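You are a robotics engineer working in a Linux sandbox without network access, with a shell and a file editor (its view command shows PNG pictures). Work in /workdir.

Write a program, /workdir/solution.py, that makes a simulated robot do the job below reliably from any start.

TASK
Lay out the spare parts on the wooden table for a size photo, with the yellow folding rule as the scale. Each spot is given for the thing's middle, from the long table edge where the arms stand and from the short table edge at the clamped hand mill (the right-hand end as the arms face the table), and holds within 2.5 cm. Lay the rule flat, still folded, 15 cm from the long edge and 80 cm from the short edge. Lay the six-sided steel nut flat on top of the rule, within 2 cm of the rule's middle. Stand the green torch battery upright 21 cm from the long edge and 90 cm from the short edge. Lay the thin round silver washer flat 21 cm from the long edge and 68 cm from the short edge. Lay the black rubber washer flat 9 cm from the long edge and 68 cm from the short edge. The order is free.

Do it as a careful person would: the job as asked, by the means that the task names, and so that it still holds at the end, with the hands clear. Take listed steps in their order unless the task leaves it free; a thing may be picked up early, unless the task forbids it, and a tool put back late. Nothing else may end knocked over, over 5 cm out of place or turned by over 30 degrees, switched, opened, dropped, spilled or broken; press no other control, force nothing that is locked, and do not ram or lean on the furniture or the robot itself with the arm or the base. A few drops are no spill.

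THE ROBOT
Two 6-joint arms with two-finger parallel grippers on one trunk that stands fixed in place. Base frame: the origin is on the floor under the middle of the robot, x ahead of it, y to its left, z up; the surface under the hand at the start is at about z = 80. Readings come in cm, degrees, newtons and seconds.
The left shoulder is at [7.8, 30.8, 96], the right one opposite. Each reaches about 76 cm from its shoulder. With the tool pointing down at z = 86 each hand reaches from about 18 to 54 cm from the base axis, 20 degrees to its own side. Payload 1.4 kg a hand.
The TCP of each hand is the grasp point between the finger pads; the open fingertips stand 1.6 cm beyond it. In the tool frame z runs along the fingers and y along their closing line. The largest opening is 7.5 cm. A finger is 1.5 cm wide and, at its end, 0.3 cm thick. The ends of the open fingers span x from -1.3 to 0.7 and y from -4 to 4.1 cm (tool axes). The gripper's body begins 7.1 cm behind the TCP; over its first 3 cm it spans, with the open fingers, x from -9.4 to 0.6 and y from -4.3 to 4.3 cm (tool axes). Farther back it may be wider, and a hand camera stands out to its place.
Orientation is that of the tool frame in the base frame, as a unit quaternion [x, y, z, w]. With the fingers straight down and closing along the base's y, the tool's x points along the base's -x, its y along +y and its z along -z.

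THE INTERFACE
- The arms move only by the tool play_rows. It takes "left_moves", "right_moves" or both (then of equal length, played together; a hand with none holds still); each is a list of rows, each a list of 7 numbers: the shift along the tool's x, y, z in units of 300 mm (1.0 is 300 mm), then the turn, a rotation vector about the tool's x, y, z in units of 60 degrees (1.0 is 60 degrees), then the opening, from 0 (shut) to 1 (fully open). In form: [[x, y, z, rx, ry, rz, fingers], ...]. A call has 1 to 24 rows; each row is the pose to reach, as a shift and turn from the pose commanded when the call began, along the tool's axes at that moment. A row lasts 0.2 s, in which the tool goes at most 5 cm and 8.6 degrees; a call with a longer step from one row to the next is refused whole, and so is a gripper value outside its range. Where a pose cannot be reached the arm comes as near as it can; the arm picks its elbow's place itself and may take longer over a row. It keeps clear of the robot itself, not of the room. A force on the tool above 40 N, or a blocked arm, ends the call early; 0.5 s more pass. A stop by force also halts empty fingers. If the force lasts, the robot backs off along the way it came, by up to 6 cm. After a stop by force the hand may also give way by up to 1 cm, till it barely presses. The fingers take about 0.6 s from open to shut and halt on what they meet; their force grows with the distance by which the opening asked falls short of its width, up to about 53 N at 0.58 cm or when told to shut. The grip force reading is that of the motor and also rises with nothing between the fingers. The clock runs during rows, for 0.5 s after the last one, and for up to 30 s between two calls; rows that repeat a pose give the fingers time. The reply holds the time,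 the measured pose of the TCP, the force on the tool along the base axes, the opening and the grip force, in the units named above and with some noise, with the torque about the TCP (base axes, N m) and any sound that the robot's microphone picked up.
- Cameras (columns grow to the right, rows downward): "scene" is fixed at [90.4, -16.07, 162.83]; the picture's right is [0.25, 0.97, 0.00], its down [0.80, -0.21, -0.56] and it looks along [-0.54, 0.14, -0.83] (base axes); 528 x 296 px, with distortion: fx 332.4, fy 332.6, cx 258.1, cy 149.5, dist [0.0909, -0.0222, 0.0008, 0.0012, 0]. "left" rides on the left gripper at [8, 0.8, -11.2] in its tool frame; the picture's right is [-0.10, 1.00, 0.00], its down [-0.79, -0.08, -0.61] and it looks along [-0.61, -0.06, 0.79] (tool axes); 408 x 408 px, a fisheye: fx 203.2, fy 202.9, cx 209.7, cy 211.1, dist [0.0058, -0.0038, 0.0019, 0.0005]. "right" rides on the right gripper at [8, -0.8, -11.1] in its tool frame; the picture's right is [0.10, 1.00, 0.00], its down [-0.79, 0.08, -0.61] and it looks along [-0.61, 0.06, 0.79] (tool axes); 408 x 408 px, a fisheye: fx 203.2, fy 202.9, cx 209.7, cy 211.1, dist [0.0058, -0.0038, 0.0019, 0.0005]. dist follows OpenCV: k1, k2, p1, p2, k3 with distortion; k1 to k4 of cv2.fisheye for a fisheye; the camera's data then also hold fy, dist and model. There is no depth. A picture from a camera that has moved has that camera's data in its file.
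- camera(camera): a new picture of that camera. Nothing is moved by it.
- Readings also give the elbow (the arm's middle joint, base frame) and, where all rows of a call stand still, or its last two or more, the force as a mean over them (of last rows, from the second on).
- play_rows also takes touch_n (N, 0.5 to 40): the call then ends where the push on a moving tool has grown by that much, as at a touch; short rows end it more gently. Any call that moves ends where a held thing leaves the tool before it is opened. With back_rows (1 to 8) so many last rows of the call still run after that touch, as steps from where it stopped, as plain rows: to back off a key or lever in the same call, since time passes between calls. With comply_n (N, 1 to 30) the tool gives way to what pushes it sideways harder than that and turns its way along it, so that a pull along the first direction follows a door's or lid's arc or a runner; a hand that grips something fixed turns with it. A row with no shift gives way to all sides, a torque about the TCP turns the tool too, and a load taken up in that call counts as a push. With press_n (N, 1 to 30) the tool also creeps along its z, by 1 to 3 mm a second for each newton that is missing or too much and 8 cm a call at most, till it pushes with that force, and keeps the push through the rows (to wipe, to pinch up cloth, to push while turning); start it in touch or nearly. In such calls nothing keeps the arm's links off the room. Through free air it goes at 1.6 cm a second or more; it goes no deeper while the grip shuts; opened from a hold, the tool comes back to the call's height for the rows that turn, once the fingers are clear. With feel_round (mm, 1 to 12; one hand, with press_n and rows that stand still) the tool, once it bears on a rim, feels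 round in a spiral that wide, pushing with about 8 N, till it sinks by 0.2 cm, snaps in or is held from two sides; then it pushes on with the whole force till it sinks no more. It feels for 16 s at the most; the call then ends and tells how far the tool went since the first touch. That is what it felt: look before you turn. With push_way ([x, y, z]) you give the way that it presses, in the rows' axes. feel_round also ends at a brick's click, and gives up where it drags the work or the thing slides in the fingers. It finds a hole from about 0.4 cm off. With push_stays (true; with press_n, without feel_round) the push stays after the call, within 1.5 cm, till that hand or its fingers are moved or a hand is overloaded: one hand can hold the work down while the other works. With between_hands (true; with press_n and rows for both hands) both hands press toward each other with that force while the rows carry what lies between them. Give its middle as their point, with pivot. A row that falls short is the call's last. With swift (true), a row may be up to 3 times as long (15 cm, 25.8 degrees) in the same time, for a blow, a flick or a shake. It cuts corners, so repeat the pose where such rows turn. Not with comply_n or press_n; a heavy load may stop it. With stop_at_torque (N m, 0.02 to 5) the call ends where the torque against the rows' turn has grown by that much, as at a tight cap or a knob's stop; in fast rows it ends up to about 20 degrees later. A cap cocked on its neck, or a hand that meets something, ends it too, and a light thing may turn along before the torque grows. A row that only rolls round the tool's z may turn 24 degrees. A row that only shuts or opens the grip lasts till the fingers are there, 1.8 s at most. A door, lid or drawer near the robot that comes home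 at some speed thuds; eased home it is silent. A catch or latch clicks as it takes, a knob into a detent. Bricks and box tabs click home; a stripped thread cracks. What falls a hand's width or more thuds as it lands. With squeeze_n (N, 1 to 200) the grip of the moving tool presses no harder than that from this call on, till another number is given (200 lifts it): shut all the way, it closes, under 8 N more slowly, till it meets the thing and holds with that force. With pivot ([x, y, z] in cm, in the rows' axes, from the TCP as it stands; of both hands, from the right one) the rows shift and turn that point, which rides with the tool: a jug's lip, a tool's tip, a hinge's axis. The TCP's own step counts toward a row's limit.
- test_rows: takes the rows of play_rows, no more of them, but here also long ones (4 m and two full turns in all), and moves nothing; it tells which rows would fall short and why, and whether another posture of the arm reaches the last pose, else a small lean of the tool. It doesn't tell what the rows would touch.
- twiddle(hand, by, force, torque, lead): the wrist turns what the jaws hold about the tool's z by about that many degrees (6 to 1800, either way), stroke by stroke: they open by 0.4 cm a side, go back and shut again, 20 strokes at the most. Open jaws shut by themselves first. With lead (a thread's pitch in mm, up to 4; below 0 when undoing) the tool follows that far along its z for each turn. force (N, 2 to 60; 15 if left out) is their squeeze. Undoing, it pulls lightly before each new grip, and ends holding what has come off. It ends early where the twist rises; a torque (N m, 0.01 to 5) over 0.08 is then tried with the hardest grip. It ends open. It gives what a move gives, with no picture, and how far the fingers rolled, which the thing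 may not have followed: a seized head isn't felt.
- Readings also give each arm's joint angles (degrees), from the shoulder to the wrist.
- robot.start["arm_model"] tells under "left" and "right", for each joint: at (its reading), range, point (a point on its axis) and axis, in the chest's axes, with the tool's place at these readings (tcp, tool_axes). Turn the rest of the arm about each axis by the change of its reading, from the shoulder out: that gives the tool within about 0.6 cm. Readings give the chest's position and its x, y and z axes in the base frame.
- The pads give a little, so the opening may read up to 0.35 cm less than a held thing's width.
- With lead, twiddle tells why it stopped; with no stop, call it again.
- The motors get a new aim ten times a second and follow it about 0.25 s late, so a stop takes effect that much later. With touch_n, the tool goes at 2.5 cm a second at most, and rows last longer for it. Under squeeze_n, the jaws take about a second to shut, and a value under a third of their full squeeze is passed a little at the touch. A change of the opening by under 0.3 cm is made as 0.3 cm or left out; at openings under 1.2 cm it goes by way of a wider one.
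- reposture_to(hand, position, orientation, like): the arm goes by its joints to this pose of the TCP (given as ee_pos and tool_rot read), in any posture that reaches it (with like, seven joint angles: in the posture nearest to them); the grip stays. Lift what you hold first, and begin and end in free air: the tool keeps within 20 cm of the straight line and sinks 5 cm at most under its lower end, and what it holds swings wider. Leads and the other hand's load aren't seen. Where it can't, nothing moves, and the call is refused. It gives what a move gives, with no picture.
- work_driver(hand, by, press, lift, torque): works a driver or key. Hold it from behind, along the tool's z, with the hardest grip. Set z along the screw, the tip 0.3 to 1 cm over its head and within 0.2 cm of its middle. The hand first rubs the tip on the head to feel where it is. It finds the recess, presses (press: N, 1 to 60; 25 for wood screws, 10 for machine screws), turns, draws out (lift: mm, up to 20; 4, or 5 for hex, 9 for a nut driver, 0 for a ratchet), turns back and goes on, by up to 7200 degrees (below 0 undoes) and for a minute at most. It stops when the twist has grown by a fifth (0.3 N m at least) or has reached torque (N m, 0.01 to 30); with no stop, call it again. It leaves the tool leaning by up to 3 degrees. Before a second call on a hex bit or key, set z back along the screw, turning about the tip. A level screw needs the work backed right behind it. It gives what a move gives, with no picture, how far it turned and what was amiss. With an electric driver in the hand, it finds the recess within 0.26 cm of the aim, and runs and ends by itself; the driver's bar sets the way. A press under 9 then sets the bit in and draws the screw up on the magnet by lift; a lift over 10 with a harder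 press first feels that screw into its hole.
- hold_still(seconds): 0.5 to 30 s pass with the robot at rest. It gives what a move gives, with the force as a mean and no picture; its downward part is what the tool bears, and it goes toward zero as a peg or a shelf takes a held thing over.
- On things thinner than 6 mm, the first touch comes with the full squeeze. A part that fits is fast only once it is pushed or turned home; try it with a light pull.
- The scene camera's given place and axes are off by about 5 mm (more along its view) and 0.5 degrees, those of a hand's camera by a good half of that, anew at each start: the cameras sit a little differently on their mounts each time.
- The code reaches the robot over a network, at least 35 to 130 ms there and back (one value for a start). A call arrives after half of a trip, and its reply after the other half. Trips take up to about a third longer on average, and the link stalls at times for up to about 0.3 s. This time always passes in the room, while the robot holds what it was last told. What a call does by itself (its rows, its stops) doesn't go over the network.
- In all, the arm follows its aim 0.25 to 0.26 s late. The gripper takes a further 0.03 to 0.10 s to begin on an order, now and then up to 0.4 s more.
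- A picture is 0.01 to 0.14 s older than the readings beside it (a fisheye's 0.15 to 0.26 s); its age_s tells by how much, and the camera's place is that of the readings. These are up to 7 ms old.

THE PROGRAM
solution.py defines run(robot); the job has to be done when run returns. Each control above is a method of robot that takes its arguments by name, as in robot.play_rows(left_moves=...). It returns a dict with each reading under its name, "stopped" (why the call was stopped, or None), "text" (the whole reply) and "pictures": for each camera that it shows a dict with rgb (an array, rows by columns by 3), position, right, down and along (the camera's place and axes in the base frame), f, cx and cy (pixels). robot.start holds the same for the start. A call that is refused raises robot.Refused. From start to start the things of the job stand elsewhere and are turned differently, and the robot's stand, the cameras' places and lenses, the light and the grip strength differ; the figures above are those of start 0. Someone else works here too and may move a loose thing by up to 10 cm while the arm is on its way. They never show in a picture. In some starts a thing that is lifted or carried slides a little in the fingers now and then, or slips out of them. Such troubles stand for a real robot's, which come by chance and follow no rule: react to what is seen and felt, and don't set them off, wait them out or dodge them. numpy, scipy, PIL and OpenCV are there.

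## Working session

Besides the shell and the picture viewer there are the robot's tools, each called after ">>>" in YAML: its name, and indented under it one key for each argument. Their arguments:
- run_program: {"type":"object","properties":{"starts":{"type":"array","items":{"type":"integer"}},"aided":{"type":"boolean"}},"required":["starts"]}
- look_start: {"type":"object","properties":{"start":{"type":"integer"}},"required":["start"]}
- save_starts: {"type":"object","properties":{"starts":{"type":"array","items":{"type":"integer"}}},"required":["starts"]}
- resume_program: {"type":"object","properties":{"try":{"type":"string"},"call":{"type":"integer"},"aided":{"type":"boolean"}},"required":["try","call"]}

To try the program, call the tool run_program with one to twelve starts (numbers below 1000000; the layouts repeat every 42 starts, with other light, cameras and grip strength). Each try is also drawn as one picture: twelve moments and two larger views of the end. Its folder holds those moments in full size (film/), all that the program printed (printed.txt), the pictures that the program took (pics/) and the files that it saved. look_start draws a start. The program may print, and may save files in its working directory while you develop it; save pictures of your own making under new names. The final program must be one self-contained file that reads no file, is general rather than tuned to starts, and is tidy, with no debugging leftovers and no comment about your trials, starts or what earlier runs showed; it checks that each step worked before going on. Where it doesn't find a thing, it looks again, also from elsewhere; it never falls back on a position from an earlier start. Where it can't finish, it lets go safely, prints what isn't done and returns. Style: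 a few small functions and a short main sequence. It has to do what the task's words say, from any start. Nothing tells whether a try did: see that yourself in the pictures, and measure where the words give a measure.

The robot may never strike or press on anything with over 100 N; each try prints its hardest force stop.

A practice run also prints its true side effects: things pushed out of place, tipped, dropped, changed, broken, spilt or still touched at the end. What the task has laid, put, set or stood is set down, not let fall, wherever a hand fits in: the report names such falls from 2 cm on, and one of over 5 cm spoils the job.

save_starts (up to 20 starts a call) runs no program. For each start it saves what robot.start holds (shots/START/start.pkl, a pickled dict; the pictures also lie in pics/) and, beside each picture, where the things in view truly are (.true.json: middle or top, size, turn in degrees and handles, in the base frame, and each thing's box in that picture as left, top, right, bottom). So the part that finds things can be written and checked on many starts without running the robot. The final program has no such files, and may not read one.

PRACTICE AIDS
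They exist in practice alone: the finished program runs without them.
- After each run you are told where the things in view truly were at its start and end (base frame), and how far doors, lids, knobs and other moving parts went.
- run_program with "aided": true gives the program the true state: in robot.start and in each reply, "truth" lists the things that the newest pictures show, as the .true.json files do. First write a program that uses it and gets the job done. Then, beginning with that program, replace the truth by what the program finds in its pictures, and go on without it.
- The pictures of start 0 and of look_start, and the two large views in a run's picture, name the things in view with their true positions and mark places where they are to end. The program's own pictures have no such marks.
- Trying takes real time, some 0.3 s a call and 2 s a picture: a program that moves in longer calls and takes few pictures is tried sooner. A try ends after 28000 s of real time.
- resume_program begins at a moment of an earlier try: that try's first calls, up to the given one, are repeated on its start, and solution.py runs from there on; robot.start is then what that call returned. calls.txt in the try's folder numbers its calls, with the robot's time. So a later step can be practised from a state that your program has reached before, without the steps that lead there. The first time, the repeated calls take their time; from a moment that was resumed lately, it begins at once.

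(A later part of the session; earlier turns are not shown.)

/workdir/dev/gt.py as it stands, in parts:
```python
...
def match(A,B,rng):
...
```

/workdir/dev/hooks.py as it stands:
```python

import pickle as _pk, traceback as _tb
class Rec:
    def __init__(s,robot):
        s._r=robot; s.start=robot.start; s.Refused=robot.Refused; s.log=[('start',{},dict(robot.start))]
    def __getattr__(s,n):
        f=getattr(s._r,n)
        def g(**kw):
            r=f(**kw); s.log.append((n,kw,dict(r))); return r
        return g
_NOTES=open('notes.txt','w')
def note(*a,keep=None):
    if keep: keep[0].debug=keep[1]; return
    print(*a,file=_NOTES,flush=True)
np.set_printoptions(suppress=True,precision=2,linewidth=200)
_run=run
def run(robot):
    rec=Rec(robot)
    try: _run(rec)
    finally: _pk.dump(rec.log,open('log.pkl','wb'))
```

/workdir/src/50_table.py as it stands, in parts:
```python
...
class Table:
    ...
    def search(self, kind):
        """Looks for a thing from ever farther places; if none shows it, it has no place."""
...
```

>>> run_program:
  starts: [102,95,105,106,107,108,109,110]
  aided: true

```text
start 102: the program ran to its end; ended at 262 s after 193 calls; force stops 0; side effects: none; picture: runs/034_start102/film.png
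truly, at the start (base frame, cm): folding rule middle [45.0, 23.0, 80.1], turned 150.0 degrees; work table middle [72.5, 7.0, 40.0], turned 90.0 degrees; large nut middle [52.5, -20.8, 80.4], turned 141.0 degrees; torch battery middle [48.1, 31.9, 83.0], turned -40.0 degrees; steel washer middle [43.6, -1.6, 80.1], turned 137.0 degrees; tap washer middle [49.4, -15.6, 80.2], turned -162.0 degrees; last rule leg middle [45.0, 23.0, 81.5], turned to 0.0 degrees (shut 0.0, open 180.0); fourth rule leg middle [45.0, 23.0, 81.2], turned to 0.0 degrees (shut 0.0, open 180.0); third rule leg middle [45.0, 23.0, 80.8], turned to -0.0 degrees (shut 0.0, open 180.0); second rule leg middle [45.0, 23.0, 80.5], turned to -0.0 degrees (shut 0.0, open 180.0); teaspoon middle [65.0, 22.0, 80.3], turned 170.0 degrees
truly, at the end (base frame, cm): folding rule middle [45.5, 7.0, 80.1], turned 180.0 degrees; work table middle [72.5, 7.0, 40.0], turned 90.0 degrees; large nut middle [45.5, 6.9, 82.1], turned 133.0 degrees; torch battery middle [50.8, 17.1, 83.0], turned -52.0 degrees; steel washer middle [51.1, -4.9, 80.1], turned 137.0 degrees; tap washer middle [39.2, -4.8, 80.2], turned -142.0 degrees; water jug middle [45.7, -60.9, 88.5], turned -70.0 degrees; last rule leg middle [45.5, 7.0, 81.5], turned to -0.0 degrees (shut 0.0, open 180.0); fourth rule leg middle [45.5, 7.0, 81.2], turned to 0.0 degrees (shut 0.0, open 180.0); third rule leg middle [45.5, 7.0, 80.8], turned to 0.0 degrees (shut 0.0, open 180.0); second rule leg middle [45.5, 7.0, 80.5], turned to 0.0 degrees (shut 0.0, open 180.0); yellow dishcloth middle [63.3, 43.9, 81.9], its own corners [[59.0, 33.9, 80.1], [66.6, 43.8, 80.1], [62.3, 53.8, 80.1], [68.2, 42.0, 83.5]], 37% lying open; spoon middle [65.0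, -40.0, 80.3], turned -170.0 degrees; teaspoon middle [65.0, 22.0, 80.3], turned 170.0 degrees; half lime middle [67.0, -28.0, 80.9], turned 90.0 degrees; half lime middle [67.0, -23.0, 80.9], turned 90.0 degrees
truly, parts that move: last rule leg turns from 0 (shut) to 180 (open) degrees: 0 at the start, 0 to 0 on the way, -0 at the end; fourth rule leg turns from 0 (shut) to 180 (open) degrees: 0 at the start, 0 to 0 on the way, 0 at the end; third rule leg turns from 0 (shut) to 180 (open) degrees: -0 at the start, -0 to -0 on the way, 0 at the end; second rule leg turns from 0 (shut) to 180 (open) degrees: -0 at the start, -0 to -0 on the way, 0 at the end
All five things are in place.

start 95: the program ran to its end; ended at 252 s after 184 calls; force stops 0; side effects: none; picture: runs/034_start95/film.png
truly, at the start (base frame, cm): folding rule middle [55.0, 13.0, 80.1], turned 150.0 degrees; work table middle [82.5, -3.0, 40.0], turned 90.0 degrees; large nut middle [55.4, -27.8, 80.4], turned 33.0 degrees; torch battery middle [47.0, 27.4, 83.0], turned 176.0 degrees; steel washer middle [55.2, -20.8, 80.1], turned 123.0 degrees; tap washer middle [45.5, -11.3, 80.2], turned 120.0 degrees; last rule leg middle [55.0, 13.0, 81.5], turned to 0.0 degrees (shut 0.0, open 180.0); fourth rule leg middle [55.0, 13.0, 81.2], turned to 0.0 degrees (shut 0.0, open 180.0); third rule leg middle [55.0, 13.0, 80.8], turned to -0.0 degrees (shut 0.0, open 180.0); second rule leg middle [55.0, 13.0, 80.5], turned to -0.0 degrees (shut 0.0, open 180.0); striped table cloth middle [60.9, 64.8, 80.1], its own corners [[76.3, 56.7, 80.1], [76.1, 57.5, 80.3], [46.3, 57.2, 80.2], [46.2, 57.4, 80.1]], 54% lying open
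truly, at the end (base frame, cm): folding rule middle [54.6, -2.9, 80.1], turned 172.0 degrees; work table middle [82.5, -3.0, 40.0], turned 90.0 degrees; large nut middle [54.4, -2.8, 82.1], turned 32.0 degrees; torch battery middle [59.9, 7.4, 83.0], turned 157.0 degrees; steel washer middle [61.2, -14.9, 80.1], turned 125.0 degrees; tap washer middle [49.0, -15.0, 80.2], turned 118.0 degrees; last rule leg middle [54.7, -2.8, 81.5], turned to 0.2 degrees (shut 0.0, open 180.0)
truly, parts that move: last rule leg turns from 0 (shut) to 180 (open) degrees: 0 at the start, 0 to 0.2 on the way, 0.2 at the end; fourth rule leg turns from 0 (shut) to 180 (open) degrees: 0 at the start, 0 to 0 on the way, 0 at the end; third rule leg turns from 0 (shut) to 180 (open) degrees: -0 at the start, -0 to 0.2 on the way, 0.2 at the end; second rule leg turns from 0 (shut) to 180 (open) degrees: -0 at the start, -0 to -0 on the way, 0 at the end
All five things are in place.

start 105: the program ran to its end; ended at 310 s after 234 calls; force stops 0; side effects: none; picture: runs/034_start105/film.png
truly, at the start (base frame, cm): folding rule middle [45.0, 13.0, 80.1], turned 150.0 degrees; work table middle [72.5, -3.0, 40.0], turned 90.0 degrees; large nut middle [49.9, -17.2, 80.4], turned 14.0 degrees; torch battery middle [54.2, 22.9, 83.0], turned 141.0 degrees; steel washer middle [33.4, -31.9, 80.1], turned 14.0 degrees; tap washer middle [35.7, -11.4, 80.2], turned -86.0 degrees; striped table cloth middle [50.9, 64.8, 80.1], its own corners [[66.3, 56.7, 80.1], [66.1, 57.5, 80.3], [36.3, 57.2, 80.2], [36.2, 57.4, 80.1]], 54% lying open; last rule leg middle [45.0, 13.0, 81.5], turned to 0.0 degrees (shut 0.0, open 180.0); fourth rule leg middle [45.0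, 13.0, 81.2], turned to 0.0 degrees (shut 0.0, open 180.0); third rule leg middle [45.0, 13.0, 80.8], turned to -0.0 degrees (shut 0.0, open 180.0); second rule leg middle [45.0, 13.0, 80.5], turned to -0.0 degrees (shut 0.0, open 180.0); yellow dishcloth middle [63.3, 33.9, 81.9], its own corners [[59.0, 23.9, 80.1], [66.6, 33.8, 80.1], [62.3, 43.8, 80.1], [68.2, 32.0, 83.5]], 37% lying open
truly, at the end (base frame, cm): folding rule middle [45.4, -2.8, 80.1], turned 180.0 degrees; work table middle [72.5, -3.0, 40.0], turned 90.0 degrees; large nut middle [45.2, -3.0, 82.1], turned -10.0 degrees; torch battery middle [50.4, 7.5, 83.0], turned 100.0 degrees; steel washer middle [51.6, -15.0, 80.1], turned 21.0 degrees; tap washer middle [39.2, -14.9, 80.2], turned -93.0 degrees; yellow dishcloth middle [63.3, 33.9, 81.9], its own corners [[59.0, 23.9, 80.1], [66.6, 33.8, 80.1], [62.3, 43.8, 80.1], [68.2, 32.0, 83.5]], 37% lying open; last rule leg middle [45.4, -2.9, 81.5], turned to 0.0 degrees (shut 0.0, open 180.0); fourth rule leg middle [45.4, -2.9, 81.2], turned to 0.1 degrees (shut 0.0, open 180.0); third rule leg middle [45.4, -2.8, 80.8], turned to 0.0 degrees (shut 0.0, open 180.0); second rule leg middle [45.4, -2.8, 80.5], turned to 0.0 degrees (shut 0.0, open 180.0); water jug middle [45.7, -70.9, 88.5], turned -70.0 degrees; half lime middle [67.0, -33.0, 80.9], turned 90.0 degrees; striped table cloth middle [50.9, 64.8, 80.1], its own corners [[66.3, 56.7, 80.1], [66.1, 57.5, 80.3], [36.3, 57.2, 80.2], [36.2, 57.4, 80.1]], 54% lying open; half lime middle [67.0, -38.0, 80.9], turned 90.0 degrees; spoon middle [65.0, -50.0, 80.3], turned -170.0 degrees
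truly, parts that move: last rule leg turns from 0 (shut) to 180 (open) degrees: 0 at the start, 0 to 0 on the way, 0 at the end; fourth rule leg turns from 0 (shut) to 180 (open) degrees: 0 at the start, 0 to 0.1 on the way, 0.1 at the end; third rule leg turns from 0 (shut) to 180 (open) degrees: -0 at the start, -0 to -0 on the way, 0 at the end; second rule leg turns from 0 (shut) to 180 (open) degrees: -0 at the start, -0 to -0 on the way, 0 at the end
All five things are in place.

start 106: the program ran to its end; ended at 265 s after 188 calls; force stops 0; side effects: none; picture: runs/034_start106/film.png
truly, at the start (base frame, cm): folding rule middle [45.0, 18.0, 80.1], turned 150.0 degrees; work table middle [72.5, 2.0, 40.0], turned 90.0 degrees; large nut middle [46.5, -1.6, 80.4], turned -135.0 degrees; torch battery middle [47.6, 32.2, 83.0], turned -115.0 degrees; steel washer middle [36.6, -11.6, 80.1], turned 26.0 degrees; tap washer middle [47.7, -20.2, 80.2], turned -178.0 degrees; striped table cloth middle [50.9, 69.8, 80.1], its own corners [[66.4, 61.7, 80.1], [66.1, 62.5, 80.3], [36.3, 62.2, 80.2], [36.2, 62.4, 80.1]], 54% lying open; last rule leg middle [45.0, 18.0, 81.5], turned to 0.0 degrees (shut 0.0, open 180.0); fourth rule leg middle [45.0, 18.0, 81.2], turned to 0.0 degrees (shut 0.0, open 180.0); third rule leg middle [45.0, 18.0, 80.8], turned to -0.0 degrees (shut 0.0, open 180.0); second rule leg middle [45.0, 18.0, 80.5], turned to -0.0 degrees (shut 0.0, open 180.0); yellow dishcloth middle [63.3, 38.9, 81.9], its own corners [[59.0, 28.9, 80.1], [66.6, 38.8, 80.1], [62.3, 48.8, 80.1], [68.2, 37.0, 83.5]], 37% lying open
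truly, at the end (base frame, cm): folding rule middle [45.5, 2.1, 80.1], turned -165.0 degrees; work table middle [72.5, 2.0, 40.0], turned 90.0 degrees; large nut middle [45.3, 2.2, 82.1], turned -51.0 degrees; torch battery middle [50.5, 12.2, 83.0], turned -140.0 degrees; steel washer middle [50.8, -9.8, 80.1], turned 24.0 degrees; tap washer middle [39.2, -10.0, 80.2], turned -158.0 degrees; water jug middle [45.7, -66.0, 88.5], turned -70.0 degrees; yellow dishcloth middle [63.3, 38.9, 81.9], its own corners [[59.0, 28.9, 80.1], [66.6, 38.8, 80.1], [62.3, 48.8, 80.1], [68.2, 37.0, 83.5]], 37% lying open; last rule leg middle [45.5, 2.1, 81.5], turned to 0.0 degrees (shut 0.0, open 180.0); fourth rule leg middle [45.5, 2.1, 81.2], turned to 0.1 degrees (shut 0.0, open 180.0); third rule leg middle [45.5, 2.1, 80.8], turned to 0.0 degrees (shut 0.0, open 180.0); second rule leg middle [45.5, 2.1, 80.5], turned to 0.0 degrees (shut 0.0, open 180.0); spoon middle [65.0, -45.0, 80.3], turned -170.0 degrees; half lime middle [67.0, -33.0, 80.9], turned 90.0 degrees; half lime middle [67.0, -28.0, 80.9], turned 90.0 degrees; teaspoon middle [65.0, 17.0, 80.3], turned 170.0 degrees
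truly, parts that move: last rule leg turns from 0 (shut) to 180 (open) degrees: 0 at the start, 0 to 0 on the way, 0 at the end; fourth rule leg turns from 0 (shut) to 180 (open) degrees: 0 at the start, 0 to 0.1 on the way, 0.1 at the end; third rule leg turns from 0 (shut) to 180 (open) degrees: -0 at the start, -0 to -0 on the way, 0 at the end; second rule leg turns from 0 (shut) to 180 (open) degrees: -0 at the start, -0 to -0 on the way, 0 at the end
All five things are in place.

start 107: the program ran to its end; ended at 261 s after 195 calls; force stops 0; side effects: none; picture: runs/034_start107/film.png
truly, at the start (base frame, cm): folding rule middle [45.0, 13.0, 80.1], turned 150.0 degrees; work table middle [72.5, -3.0, 40.0], turned 90.0 degrees; large nut middle [44.1, -29.3, 80.4], turned 96.0 degrees; torch battery middle [58.9, 18.2, 83.0], turned 9.0 degrees; steel washer middle [49.2, -34.2, 80.1], turned 4.0 degrees; tap washer middle [38.9, -33.7, 80.2], turned -50.0 degrees; last rule leg middle [45.0, 13.0, 81.5], turned to 0.0 degrees (shut 0.0, open 180.0); fourth rule leg middle [45.0, 13.0, 81.2], turned to 0.0 degrees (shut 0.0, open 180.0); striped table cloth middle [50.9, 64.8, 80.1], its own corners [[66.3, 56.7, 80.1], [66.1, 57.5, 80.3], [36.3, 57.2, 80.2], [36.2, 57.4, 80.1]], 54% lying open; third rule leg middle [45.0, 13.0, 80.8], turned to -0.0 degrees (shut 0.0, open 180.0); second rule leg middle [45.0, 13.0, 80.5], turned to -0.0 degrees (shut 0.0, open 180.0); yellow dishcloth middle [63.3, 33.9, 81.9], its own corners [[59.0, 23.9, 80.1], [66.6, 33.8, 80.1], [62.3, 43.8, 80.1], [68.2, 32.0, 83.5]], 37% lying open; half lime middle [67.0, -33.0, 80.9], turned 90.0 degrees; half lime middle [67.0, -38.0, 80.9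], turned 90.0 degrees
truly, at the end (base frame, cm): folding rule middle [45.5, -3.2, 80.1], turned -180.0 degrees; work table middle [72.5, -3.0, 40.0], turned 90.0 degrees; large nut middle [45.5, -3.3, 82.1], turned 75.0 degrees; torch battery middle [50.1, 7.2, 83.0], turned -5.0 degrees; steel washer middle [50.7, -15.2, 80.1], turned 10.0 degrees; tap washer middle [39.1, -15.3, 80.2], turned -14.0 degrees; yellow dishcloth middle [63.3, 33.9, 81.9], its own corners [[59.0, 23.9, 80.1], [66.6, 33.8, 80.1], [62.3, 43.8, 80.1], [68.2, 32.0, 83.5]], 37% lying open; last rule leg middle [45.5, -3.2, 81.5], turned to 0.0 degrees (shut 0.0, open 180.0); fourth rule leg middle [45.5, -3.2, 81.2], turned to 0.0 degrees (shut 0.0, open 180.0); third rule leg middle [45.5, -3.2, 80.8], turned to 0.0 degrees (shut 0.0, open 180.0); second rule leg middle [45.5, -3.2, 80.5], turned to 0.0 degrees (shut 0.0, open 180.0); water jug middle [45.7, -70.9, 88.5], turned -70.0 degrees; striped table cloth middle [50.9, 64.8, 80.1], its own corners [[66.3, 56.7, 80.1], [66.1, 57.5, 80.3], [36.3, 57.2, 80.2], [36.2, 57.4, 80.1]], 54% lying open; half lime middle [67.0, -33.0, 80.9], turned 90.0 degrees; half lime middle [67.0, -38.0, 80.9], turned 90.0 degrees; spoon middle [65.0, -50.0, 80.3], turned -170.0 degrees
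truly, parts that move: last rule leg turns from 0 (shut) to 180 (open) degrees: 0 at the start, 0 to 0 on the way, 0 at the end; fourth rule leg turns from 0 (shut) to 180 (open) degrees: 0 at the start, 0 to 0 on the way, 0 at the end; third rule leg turns from 0 (shut) to 180 (open) degrees: -0 at the start, -0 to -0 on the way, 0 at the end; second rule leg turns from 0 (shut) to 180 (open) degrees: -0 at the start, -0 to -0 on the way, 0 at the end
All five things are in place.

start 108: the program ran to its end; ended at 252 s after 182 calls; force stops 0; side effects: none; picture: runs/034_start108/film.png
truly, at the start (base frame, cm): folding rule middle [45.0, 13.0, 80.1], turned 150.0 degrees; work table middle [72.5, -3.0, 40.0], turned 90.0 degrees; large nut middle [36.7, -20.3, 80.4], turned 104.0 degrees; torch battery middle [60.7, 19.4, 83.0], turned -82.0 degrees; steel washer middle [33.6, -25.2, 80.1], turned -125.0 degrees; tap washer middle [34.7, -9.0, 80.2], turned 24.0 degrees; striped table cloth middle [50.9, 64.8, 80.1], its own corners [[66.3, 56.7, 80.1], [66.1, 57.5, 80.3], [36.3, 57.2, 80.2], [36.2, 57.4, 80.1]], 54% lying open; last rule leg middle [45.0, 13.0, 81.5], turned to 0.0 degrees (shut 0.0, open 180.0); fourth rule leg middle [45.0, 13.0, 81.2], turned to 0.0 degrees (shut 0.0, open 180.0); third rule leg middle [45.0, 13.0, 80.8], turned to -0.0 degrees (shut 0.0, open 180.0); second rule leg middle [45.0, 13.0, 80.5], turned to -0.0 degrees (shut 0.0, open 180.0); yellow dishcloth middle [63.3, 33.9, 81.9], its own corners [[59.0, 23.9, 80.1], [66.6, 33.8, 80.1], [62.3, 43.8, 80.1], [68.2, 32.0, 83.5]], 37% lying open
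truly, at the end (base frame, cm): folding rule middle [45.4, -3.0, 80.1], turned 180.0 degrees; work table middle [72.5, -3.0, 40.0], turned 90.0 degrees; large nut middle [45.0, -3.1, 82.1], turned 76.0 degrees; torch battery middle [50.1, 7.1, 83.0], turned -98.0 degrees; steel washer middle [51.2, -15.2, 80.1], turned -104.0 degrees; tap washer middle [39.1, -15.0, 80.2], turned 14.0 degrees; yellow dishcloth middle [63.3, 33.9, 81.9], its own corners [[59.0, 23.9, 80.1], [66.6, 33.8, 80.1], [62.3, 43.8, 80.1], [68.2, 32.0, 83.5]], 37% lying open; last rule leg middle [45.4, -3.0, 81.5], turned to 0.0 degrees (shut 0.0, open 180.0); fourth rule leg middle [45.4, -3.0, 81.2], turned to 0.1 degrees (shut 0.0, open 180.0); third rule leg middle [45.4, -3.0, 80.8], turned to 0.0 degrees (shut 0.0, open 180.0); second rule leg middle [45.4, -3.0, 80.5], turned to 0.0 degrees (shut 0.0, open 180.0); water jug middle [45.7, -70.9, 88.5], turned -70.0 degrees; half lime middle [67.0, -33.0, 80.9], turned 90.0 degrees; half lime middle [67.0, -38.0, 80.9], turned 90.0 degrees; spoon middle [65.0, -50.0, 80.3], turned -170.0 degrees; striped table cloth middle [50.9, 64.8, 80.1], its own corners [[66.3, 56.7, 80.1], [66.1, 57.5, 80.3], [36.3, 57.2, 80.2], [36.2, 57.4, 80.1]], 54% lying open
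truly, parts that move: last rule leg turns from 0 (shut) to 180 (open) degrees: 0 at the start, 0 to 0 on the way, 0 at the end; fourth rule leg turns from 0 (shut) to 180 (open) degrees: 0 at the start, 0 to 0.1 on the way, 0.1 at the end; third rule leg turns from 0 (shut) to 180 (open) degrees: -0 at the start, -0 to -0 on the way, 0 at the end; second rule leg turns from 0 (shut) to 180 (open) degrees: -0 at the start, -0 to -0 on the way, 0 at the end
All five things are in place.

start 109: the program ran to its end; ended at 305 s after 224 calls; force stops 0; side effects: none; picture: runs/034_start109/film.png
truly, at the start (base frame, cm): folding rule middle [45.0, 18.0, 80.1], turned 150.0 degrees; work table middle [72.5, 2.0, 40.0], turned 90.0 degrees; large nut middle [47.9, -20.8, 80.4], turned 138.0 degrees; torch battery middle [49.6, 36.1, 83.0], turned 135.0 degrees; steel washer middle [36.1, -17.7, 80.1], turned 24.0 degrees; tap washer middle [35.2, -3.3, 80.2], turned 9.0 degrees; last rule leg middle [45.0, 18.0, 81.5], turned to 0.0 degrees (shut 0.0, open 180.0); fourth rule leg middle [45.0, 18.0, 81.2], turned to 0.0 degrees (shut 0.0, open 180.0); third rule leg middle [45.0, 18.0, 80.8], turned to -0.0 degrees (shut 0.0, open 180.0); second rule leg middle [45.0, 18.0, 80.5], turned to -0.0 degrees (shut 0.0, open 180.0); striped table cloth middle [50.9, 69.8, 80.1], its own corners [[66.3, 61.7, 80.1], [66.1, 62.5, 80.3], [36.3, 62.2, 80.2], [36.2, 62.4, 80.1]], 54% lying open; yellow dishcloth middle [63.3, 38.9, 81.9], its own corners [[59.0, 28.9, 80.1], [66.6, 38.8, 80.1], [62.3, 48.8, 80.1], [68.2, 37.0, 83.5]], 37% lying open
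truly, at the end (base frame, cm): folding rule middle [45.6, 2.3, 80.1], turned -172.0 degrees; work table middle [72.5, 2.0, 40.0], turned 90.0 degrees; large nut middle [45.2, 2.2, 82.1], turned 115.0 degrees; torch battery middle [50.5, 12.4, 83.0], turned 87.0 degrees; steel washer middle [51.1, -9.8, 80.1], turned 25.0 degrees; tap washer middle [39.1, -9.7, 80.2], turned -4.0 degrees; water jug middle [45.7, -65.9, 88.5], turned -70.0 degrees; yellow dishcloth middle [63.3, 38.9, 81.9], its own corners [[59.0, 28.9, 80.1], [66.6, 38.8, 80.1], [62.3, 48.8, 80.1], [68.2, 37.0, 83.5]], 37% lying open; last rule leg middle [45.6, 2.3, 81.5], turned to 0.0 degrees (shut 0.0, open 180.0); fourth rule leg middle [45.6, 2.3, 81.2], turned to 0.1 degrees (shut 0.0, open 180.0); third rule leg middle [45.6, 2.3, 80.8], turned to 0.0 degrees (shut 0.0, open 180.0); second rule leg middle [45.6, 2.3, 80.5], turned to 0.0 degrees (shut 0.0, open 180.0); spoon middle [65.0, -45.0, 80.3], turned -170.0 degrees; half lime middle [67.0, -33.0, 80.9], turned 90.0 degrees; half lime middle [67.0, -28.0, 80.9], turned 90.0 degrees; teaspoon middle [65.0, 17.0, 80.3], turned 170.0 degrees
truly, parts that move: last rule leg turns from 0 (shut) to 180 (open) degrees: 0 at the start, 0 to 0 on the way, 0 at the end; fourth rule leg turns from 0 (shut) to 180 (open) degrees: 0 at the start, 0 to 0.1 on the way, 0.1 at the end; third rule leg turns from 0 (shut) to 180 (open) degrees: -0 at the start, -0 to 0.1 on the way, 0 at the end; second rule leg turns from 0 (shut) to 180 (open) degrees: -0 at the start, -0 to -0 on the way, 0 at the end
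All five things are in place.

start 110: the program ran to its end; ended at 340 s after 250 calls; force stops 0; side effects: none; picture: runs/034_start110/film.png
truly, at the start (base frame, cm): folding rule middle [45.0, 13.0, 80.1], turned 150.0 degrees; work table middle [72.5, -3.0, 40.0], turned 90.0 degrees; large nut middle [53.0, -6.8, 80.4], turned 158.0 degrees; torch battery middle [43.5, 29.8, 83.0], turned -85.0 degrees; steel washer middle [41.6, -15.4, 80.1], turned -144.0 degrees; tap washer middle [50.5, -17.7, 80.2], turned -50.0 degrees; last rule leg middle [45.0, 13.0, 81.5], turned to 0.0 degrees (shut 0.0, open 180.0); fourth rule leg middle [45.0, 13.0, 81.2], turned to 0.0 degrees (shut 0.0, open 180.0); third rule leg middle [45.0, 13.0, 80.8], turned to -0.0 degrees (shut 0.0, open 180.0); second rule leg middle [45.0, 13.0, 80.5], turned to -0.0 degrees (shut 0.0, open 180.0); striped table cloth middle [50.9, 64.8, 80.1], its own corners [[66.3, 56.7, 80.1], [66.1, 57.5, 80.3], [36.3, 57.2, 80.2], [36.2, 57.4, 80.1]], 54% lying open; yellow dishcloth middle [63.3, 33.9, 81.9], its own corners [[59.0, 23.9, 80.1], [66.6, 33.8, 80.1], [62.3, 43.8, 80.1], [68.2, 32.0, 83.5]], 37% lying open; flat bread roll middle [68.9, -9.3, 82.3]; bread plate middle [69.0, -9.0, 80.9], turned 90.0 degrees
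truly, at the end (base frame, cm): folding rule middle [45.3, -2.7, 80.1], turned -173.0 degrees; work table middle [72.5, -3.0, 40.0], turned 90.0 degrees; large nut middle [45.0, -2.9, 82.1], turned 124.0 degrees; torch battery middle [50.6, 7.4, 83.0], turned -115.0 degrees; steel washer middle [51.5, -14.7, 80.1], turned -163.0 degrees; tap washer middle [39.3, -14.9, 80.2], turned -57.0 degrees; yellow dishcloth middle [63.3, 33.9, 81.9], its own corners [[59.0, 23.9, 80.1], [66.6, 33.8, 80.1], [62.3, 43.8, 80.1], [68.2, 32.0, 83.5]], 37% lying open; last rule leg middle [45.3, -2.7, 81.5], turned to 0.0 degrees (shut 0.0, open 180.0); fourth rule leg middle [45.3, -2.7, 81.2], turned to 0.1 degrees (shut 0.0, open 180.0); third rule leg middle [45.3, -2.7, 80.8], turned to 0.1 degrees (shut 0.0, open 180.0); second rule leg middle [45.3, -2.7, 80.5], turned to 0.0 degrees (shut 0.0, open 180.0); water jug middle [45.7, -70.9, 88.5], turned -70.0 degrees; striped table cloth middle [50.9, 64.8, 80.1], its own corners [[66.3, 56.7, 80.1], [66.1, 57.5, 80.3], [36.3, 57.2, 80.2], [36.2, 57.4, 80.1]], 54% lying open; half lime middle [67.0, -33.0, 80.9], turned 90.0 degrees; half lime middle [67.0, -38.0, 80.9], turned 90.0 degrees; spoon middle [65.0, -50.0, 80.3], turned -170.0 degrees
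truly, parts that move: last rule leg turns from 0 (shut) to 180 (open) degrees: 0 at the start, 0 to 0 on the way, 0 at the end; fourth rule leg turns from 0 (shut) to 180 (open) degrees: 0 at the start, 0 to 0.1 on the way, 0.1 at the end; third rule leg turns from 0 (shut) to 180 (open) degrees: -0 at the start, -0 to 0.1 on the way, 0.1 at the end; second rule leg turns from 0 (shut) to 180 (open) degrees: -0 at the start, -0 to -0 on the way, 0 at the end
All five things are in place.
```

```bash
cd /workdir/dev; python3 events.py 034; cat > t_nut.py <<'E'
import glob,re,sys,numpy as np
def vec(s): return np.array([float(v) for v in re.search(r'\[([^\]]*)\]',s).group(1).split()])
for d in sorted(glob.glob(f'/workdir/runs/{sys.argv[1]}*')):
    cur=None
    for l in open(d+'/notes.txt'):
        m=re.match(r'TRANSFER (\d+) (.*) (left|right) take (\[.*?\]) (-?\d+) lean (\d+)',l)
        if m: cur=m; low=[]; g=None; touch=np.nan
        if l.startswith('SQUARE'): cur=None
        if not cur: continue
        if l.startswith('  lower'):
            low.append(vec(l)[2])
            if float(l.split()[1])<-1: touch=vec(l)[2]
        if l.startswith('  gripped'): g=(low,vec(l),l.split()[1]); low=[]
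        if l.startswith('  let go') and 'nut' in cur.group(2):
            print(d.split('/')[-1],'lean',cur.group(6),'take',*g[0],'grip',g[1],g[2],'| tips %.2f'%(g[1][2]-touch),'| put',*low,'go',vec(l))
E
python3 t_nut.py 034; for s in 105 109 110; do echo == $s; grep "TRANSFER\|SEARCH\|SQUARE\|stopped" ../runs/034_start$s/notes.txt | cut -c1-170; done
```

```text
034_start95 185 OK  [0.4 1.2 0.2 0.  0.2] fan 0.2 | 104:slide folding rule [0.4 1.  0.7] tilt 2 open 1.56 | 107:slide folding rule [-0.6 -0.3 -0.4] tilt 0 open 1.56
034_start102 194 OK  [0.5 0.2 0.1 0.3 0.1] fan 0.0 | 44:moved tap washer [-2.6  4.8  0. ] tilt 0 | 140:slide torch battery [0.3 0.1 1.2] tilt 0 open 3.1
034_start105 235 OK  [0.4 0.8 0.6 0.2 0.3] fan 0.1 | 159:moved torch battery [4.5 4.4 0. ] tilt 0
034_start106 189 OK  [0.5 0.5 0.3 0.2 0.2] fan 0.1 | 
034_start107 196 OK  [0.5 0.9 0.4 0.3 0.1] fan 0.0 | 43:moved tap washer [-4.8 -2.7  0. ] tilt 0 | 67:slide tap washer [ 0.1 -0.9  0.1] tilt 1 open 1.67 | 93:slide steel washer [ 0.  -0.8  0.2] tilt 0 open 2.24 | 173:slide large nut [-0.5 -0.8  0.2] tilt 0 open 1.84
034_start108 183 OK  [0.4 0.9 0.3 0.1 0.4] fan 0.1 | 81:slide steel washer [ 0.2 -0.7  0.3] tilt 1 open 2.22 | 161:slide large nut [-0.7 -0.6  0.1] tilt 0 open 1.86
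034_start109 225 OK  [0.7 0.6 0.2 0.3 0.4] fan 0.1 | 80:slide steel washer [ 1.3 -0.3  0.8] tilt 1 open 2.23 | 81:slide steel washer [-0.8  0.2 -0.5] tilt 1 open 2.23 | 161:slide large nut [-0.3 -0.9  0.1] tilt 0 open 1.62 | 181:moved torch battery [5.2 2.6 0. ] tilt 0 | 182:moved torch battery [1.6 0.8 0. ] tilt 0
034_start110 251 OK  [0.4 0.6 0.6 0.3 0.4] fan 0.1 | 66:moved torch battery [-5.  -3.9  0. ] tilt 0 | 67:moved torch battery [-2.6 -2.   0. ] tilt 0
034_start102 lean 20 take 1.31 0.3 -0.38 1.37 0.1 grip [-0.3  -0.09  0.17] 1.62 | tips 0.55 | put 1.61 0.58 0.37 go [-0.08 -0.15  0.32]
034_start105 lean 0 take 1.03 0.64 -0.33 1.0 0.05 grip [-0.38  0.02  0.13] 1.66 | tips 0.46 | put 0.97 0.7 0.34 go [-0.06 -0.12  0.43]
034_start106 lean 16 take 1.19 0.44 -0.19 0.99 0.5 -0.09 grip [-0.17  0.03  0.16] 1.61 | tips 0.35 | put 1.13 0.7 0.16 go [-0.18  0.02  0.18]
034_start107 lean 0 take 1.16 0.35 -0.46 1.23 0.44 0.02 grip [-0.09 -0.04 -0.02] 1.84 | tips 0.44 | put 1.23 0.62 0.21 go [ 0.03 -0.11  0.1 ]
034_start108 lean 0 take 1.26 0.36 -0.36 1.3 0.32 -0.01 grip [ 0.11 -0.08  0.03] 1.86 | tips 0.39 | put 1.13 0.28 go [-0.17 -0.1   0.17]
034_start109 lean 8 take 1.31 0.32 -0.45 1.04 0.47 0.03 grip [-0.12 -0.06 -0.03] 1.62 | tips 0.42 | put 1.58 0.35 go [-0.25 -0.04  0.56]
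034_start110 lean 16 take 1.43 0.26 -0.35 0.97 0.19 0.18 0.09 grip [-0.02 -0.11  0.1 ] 1.62 | tips 0.45 | put 1.51 0.51 -0.0 go [-0.15 -0.18  0.03]
034_start95 lean 28 take 1.19 0.35 -0.36 1.13 0.02 grip [-0.31 -0.13 -0.02] 1.85 | tips 0.34 | put 0.85 0.31 go [-0.19 -0.26  0.32]
== 105
TRANSFER 41 rubber washer right take [ 35.99 -11.53] 32 lean 0 7.4 put [ 39.51 -15.1 ] 24 4.5
TRANSFER 64 folding rule left take [45.18 13.08] -30 lean 12 7.3 put [45.51 -3.1 ] 0 7.6
TRANSFER 92 battery left take [54.99 22.78] -8 lean 14 9.0 put [51.51  6.9 ] -27 4.6
TRANSFER 116 steel nut right take [ 50.22 -17.36] 10 lean 0 7.4 put [45.59 -3.07] -11 5.8
TRANSFER 159 silver washer right take [ 33.73 -32.11] -4 lean 0 9.0 put [ 51.51 -15.1 ] 3 6.6
SEARCH battery [51.46  7.  ]
TRANSFER 203 battery left take [56.09 11.88] -20 lean 18 8.5 put [51.51  6.9 ] -27 4.9
== 109
TRANSFER 41 rubber washer right take [34.83 -3.28] 43 lean 0 9.0 put [38.86 -9.79] 32 5.1
TRANSFER 64 silver washer right take [ 35.75 -17.75] 22 lean 4 3.1 put [50.86 -9.79] 24 6.7
TRANSFER 90 folding rule left take [44.8  17.99] -30 lean 0 9.0 put [44.86  2.21] 8 7.4
TRANSFER 117 battery left take [49.61 36.62] 9 lean 10 9.0 put [50.86 12.21] -22 4.1
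TRANSFER 142 steel nut right take [ 47.55 -20.91] 15 lean 8 5.9 put [45.1   2.41] -5 4.6
SEARCH battery [50.39 12.34]
TRANSFER 190 battery left take [57.48 16.03] -15 lean 18 6.9 put [50.86 12.21] -22 4.1
== 110
TRANSFER 41 folding rule left take [44.71 13.11] -30 lean 16 9.0 put [45.05 -2.93] 8 2.0
TRANSFER 65 battery left take [43.74 29.78] 0 lean 14 9.0 put [51.05  7.07] -27 4.3
SEARCH battery [43.74 29.78]
TRANSFER 75 battery left take [35.73 23.82] -12 lean 14 9.0 put [51.05  7.07] -27 4.3
TRANSFER 99 steel nut right take [52.85 -6.91] 35 lean 16 1.4 put [45.05 -3.03] 5 4.4
TRANSFER 144 rubber washer right take [ 50.41 -17.72] 15 lean 4 5.8 put [ 53.05 -20.93] 11 8.3
TRANSFER 180 silver washer right take [ 41.43 -15.42] 22 lean 4 5.5 put [ 51.05 -14.93] 18 2.3
TRANSFER 215 rubber washer right take [ 53.11 -20.9 ] 26 lean 4 2.6 put [ 39.05 -14.93] 24 5.2
```

```bash
cd /workdir; ls; cat dev/final.sh dev/build.sh; wc -l src/*.py
```

```text
__pycache__
dev
pics
runs
shots
solution.py
src
start0
v
cd /workdir; cat src/*.py | grep -v '^ *note(' > solution.py
cd /workdir; cat src/*.py dev/hooks.py > solution.py
  113 src/10_geom.py
  196 src/20_calib.py
  163 src/30_arm.py
  300 src/40_see.py
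  157 src/50_table.py
  189 src/60_plan.py
  176 src/70_act.py
 1294 total
```

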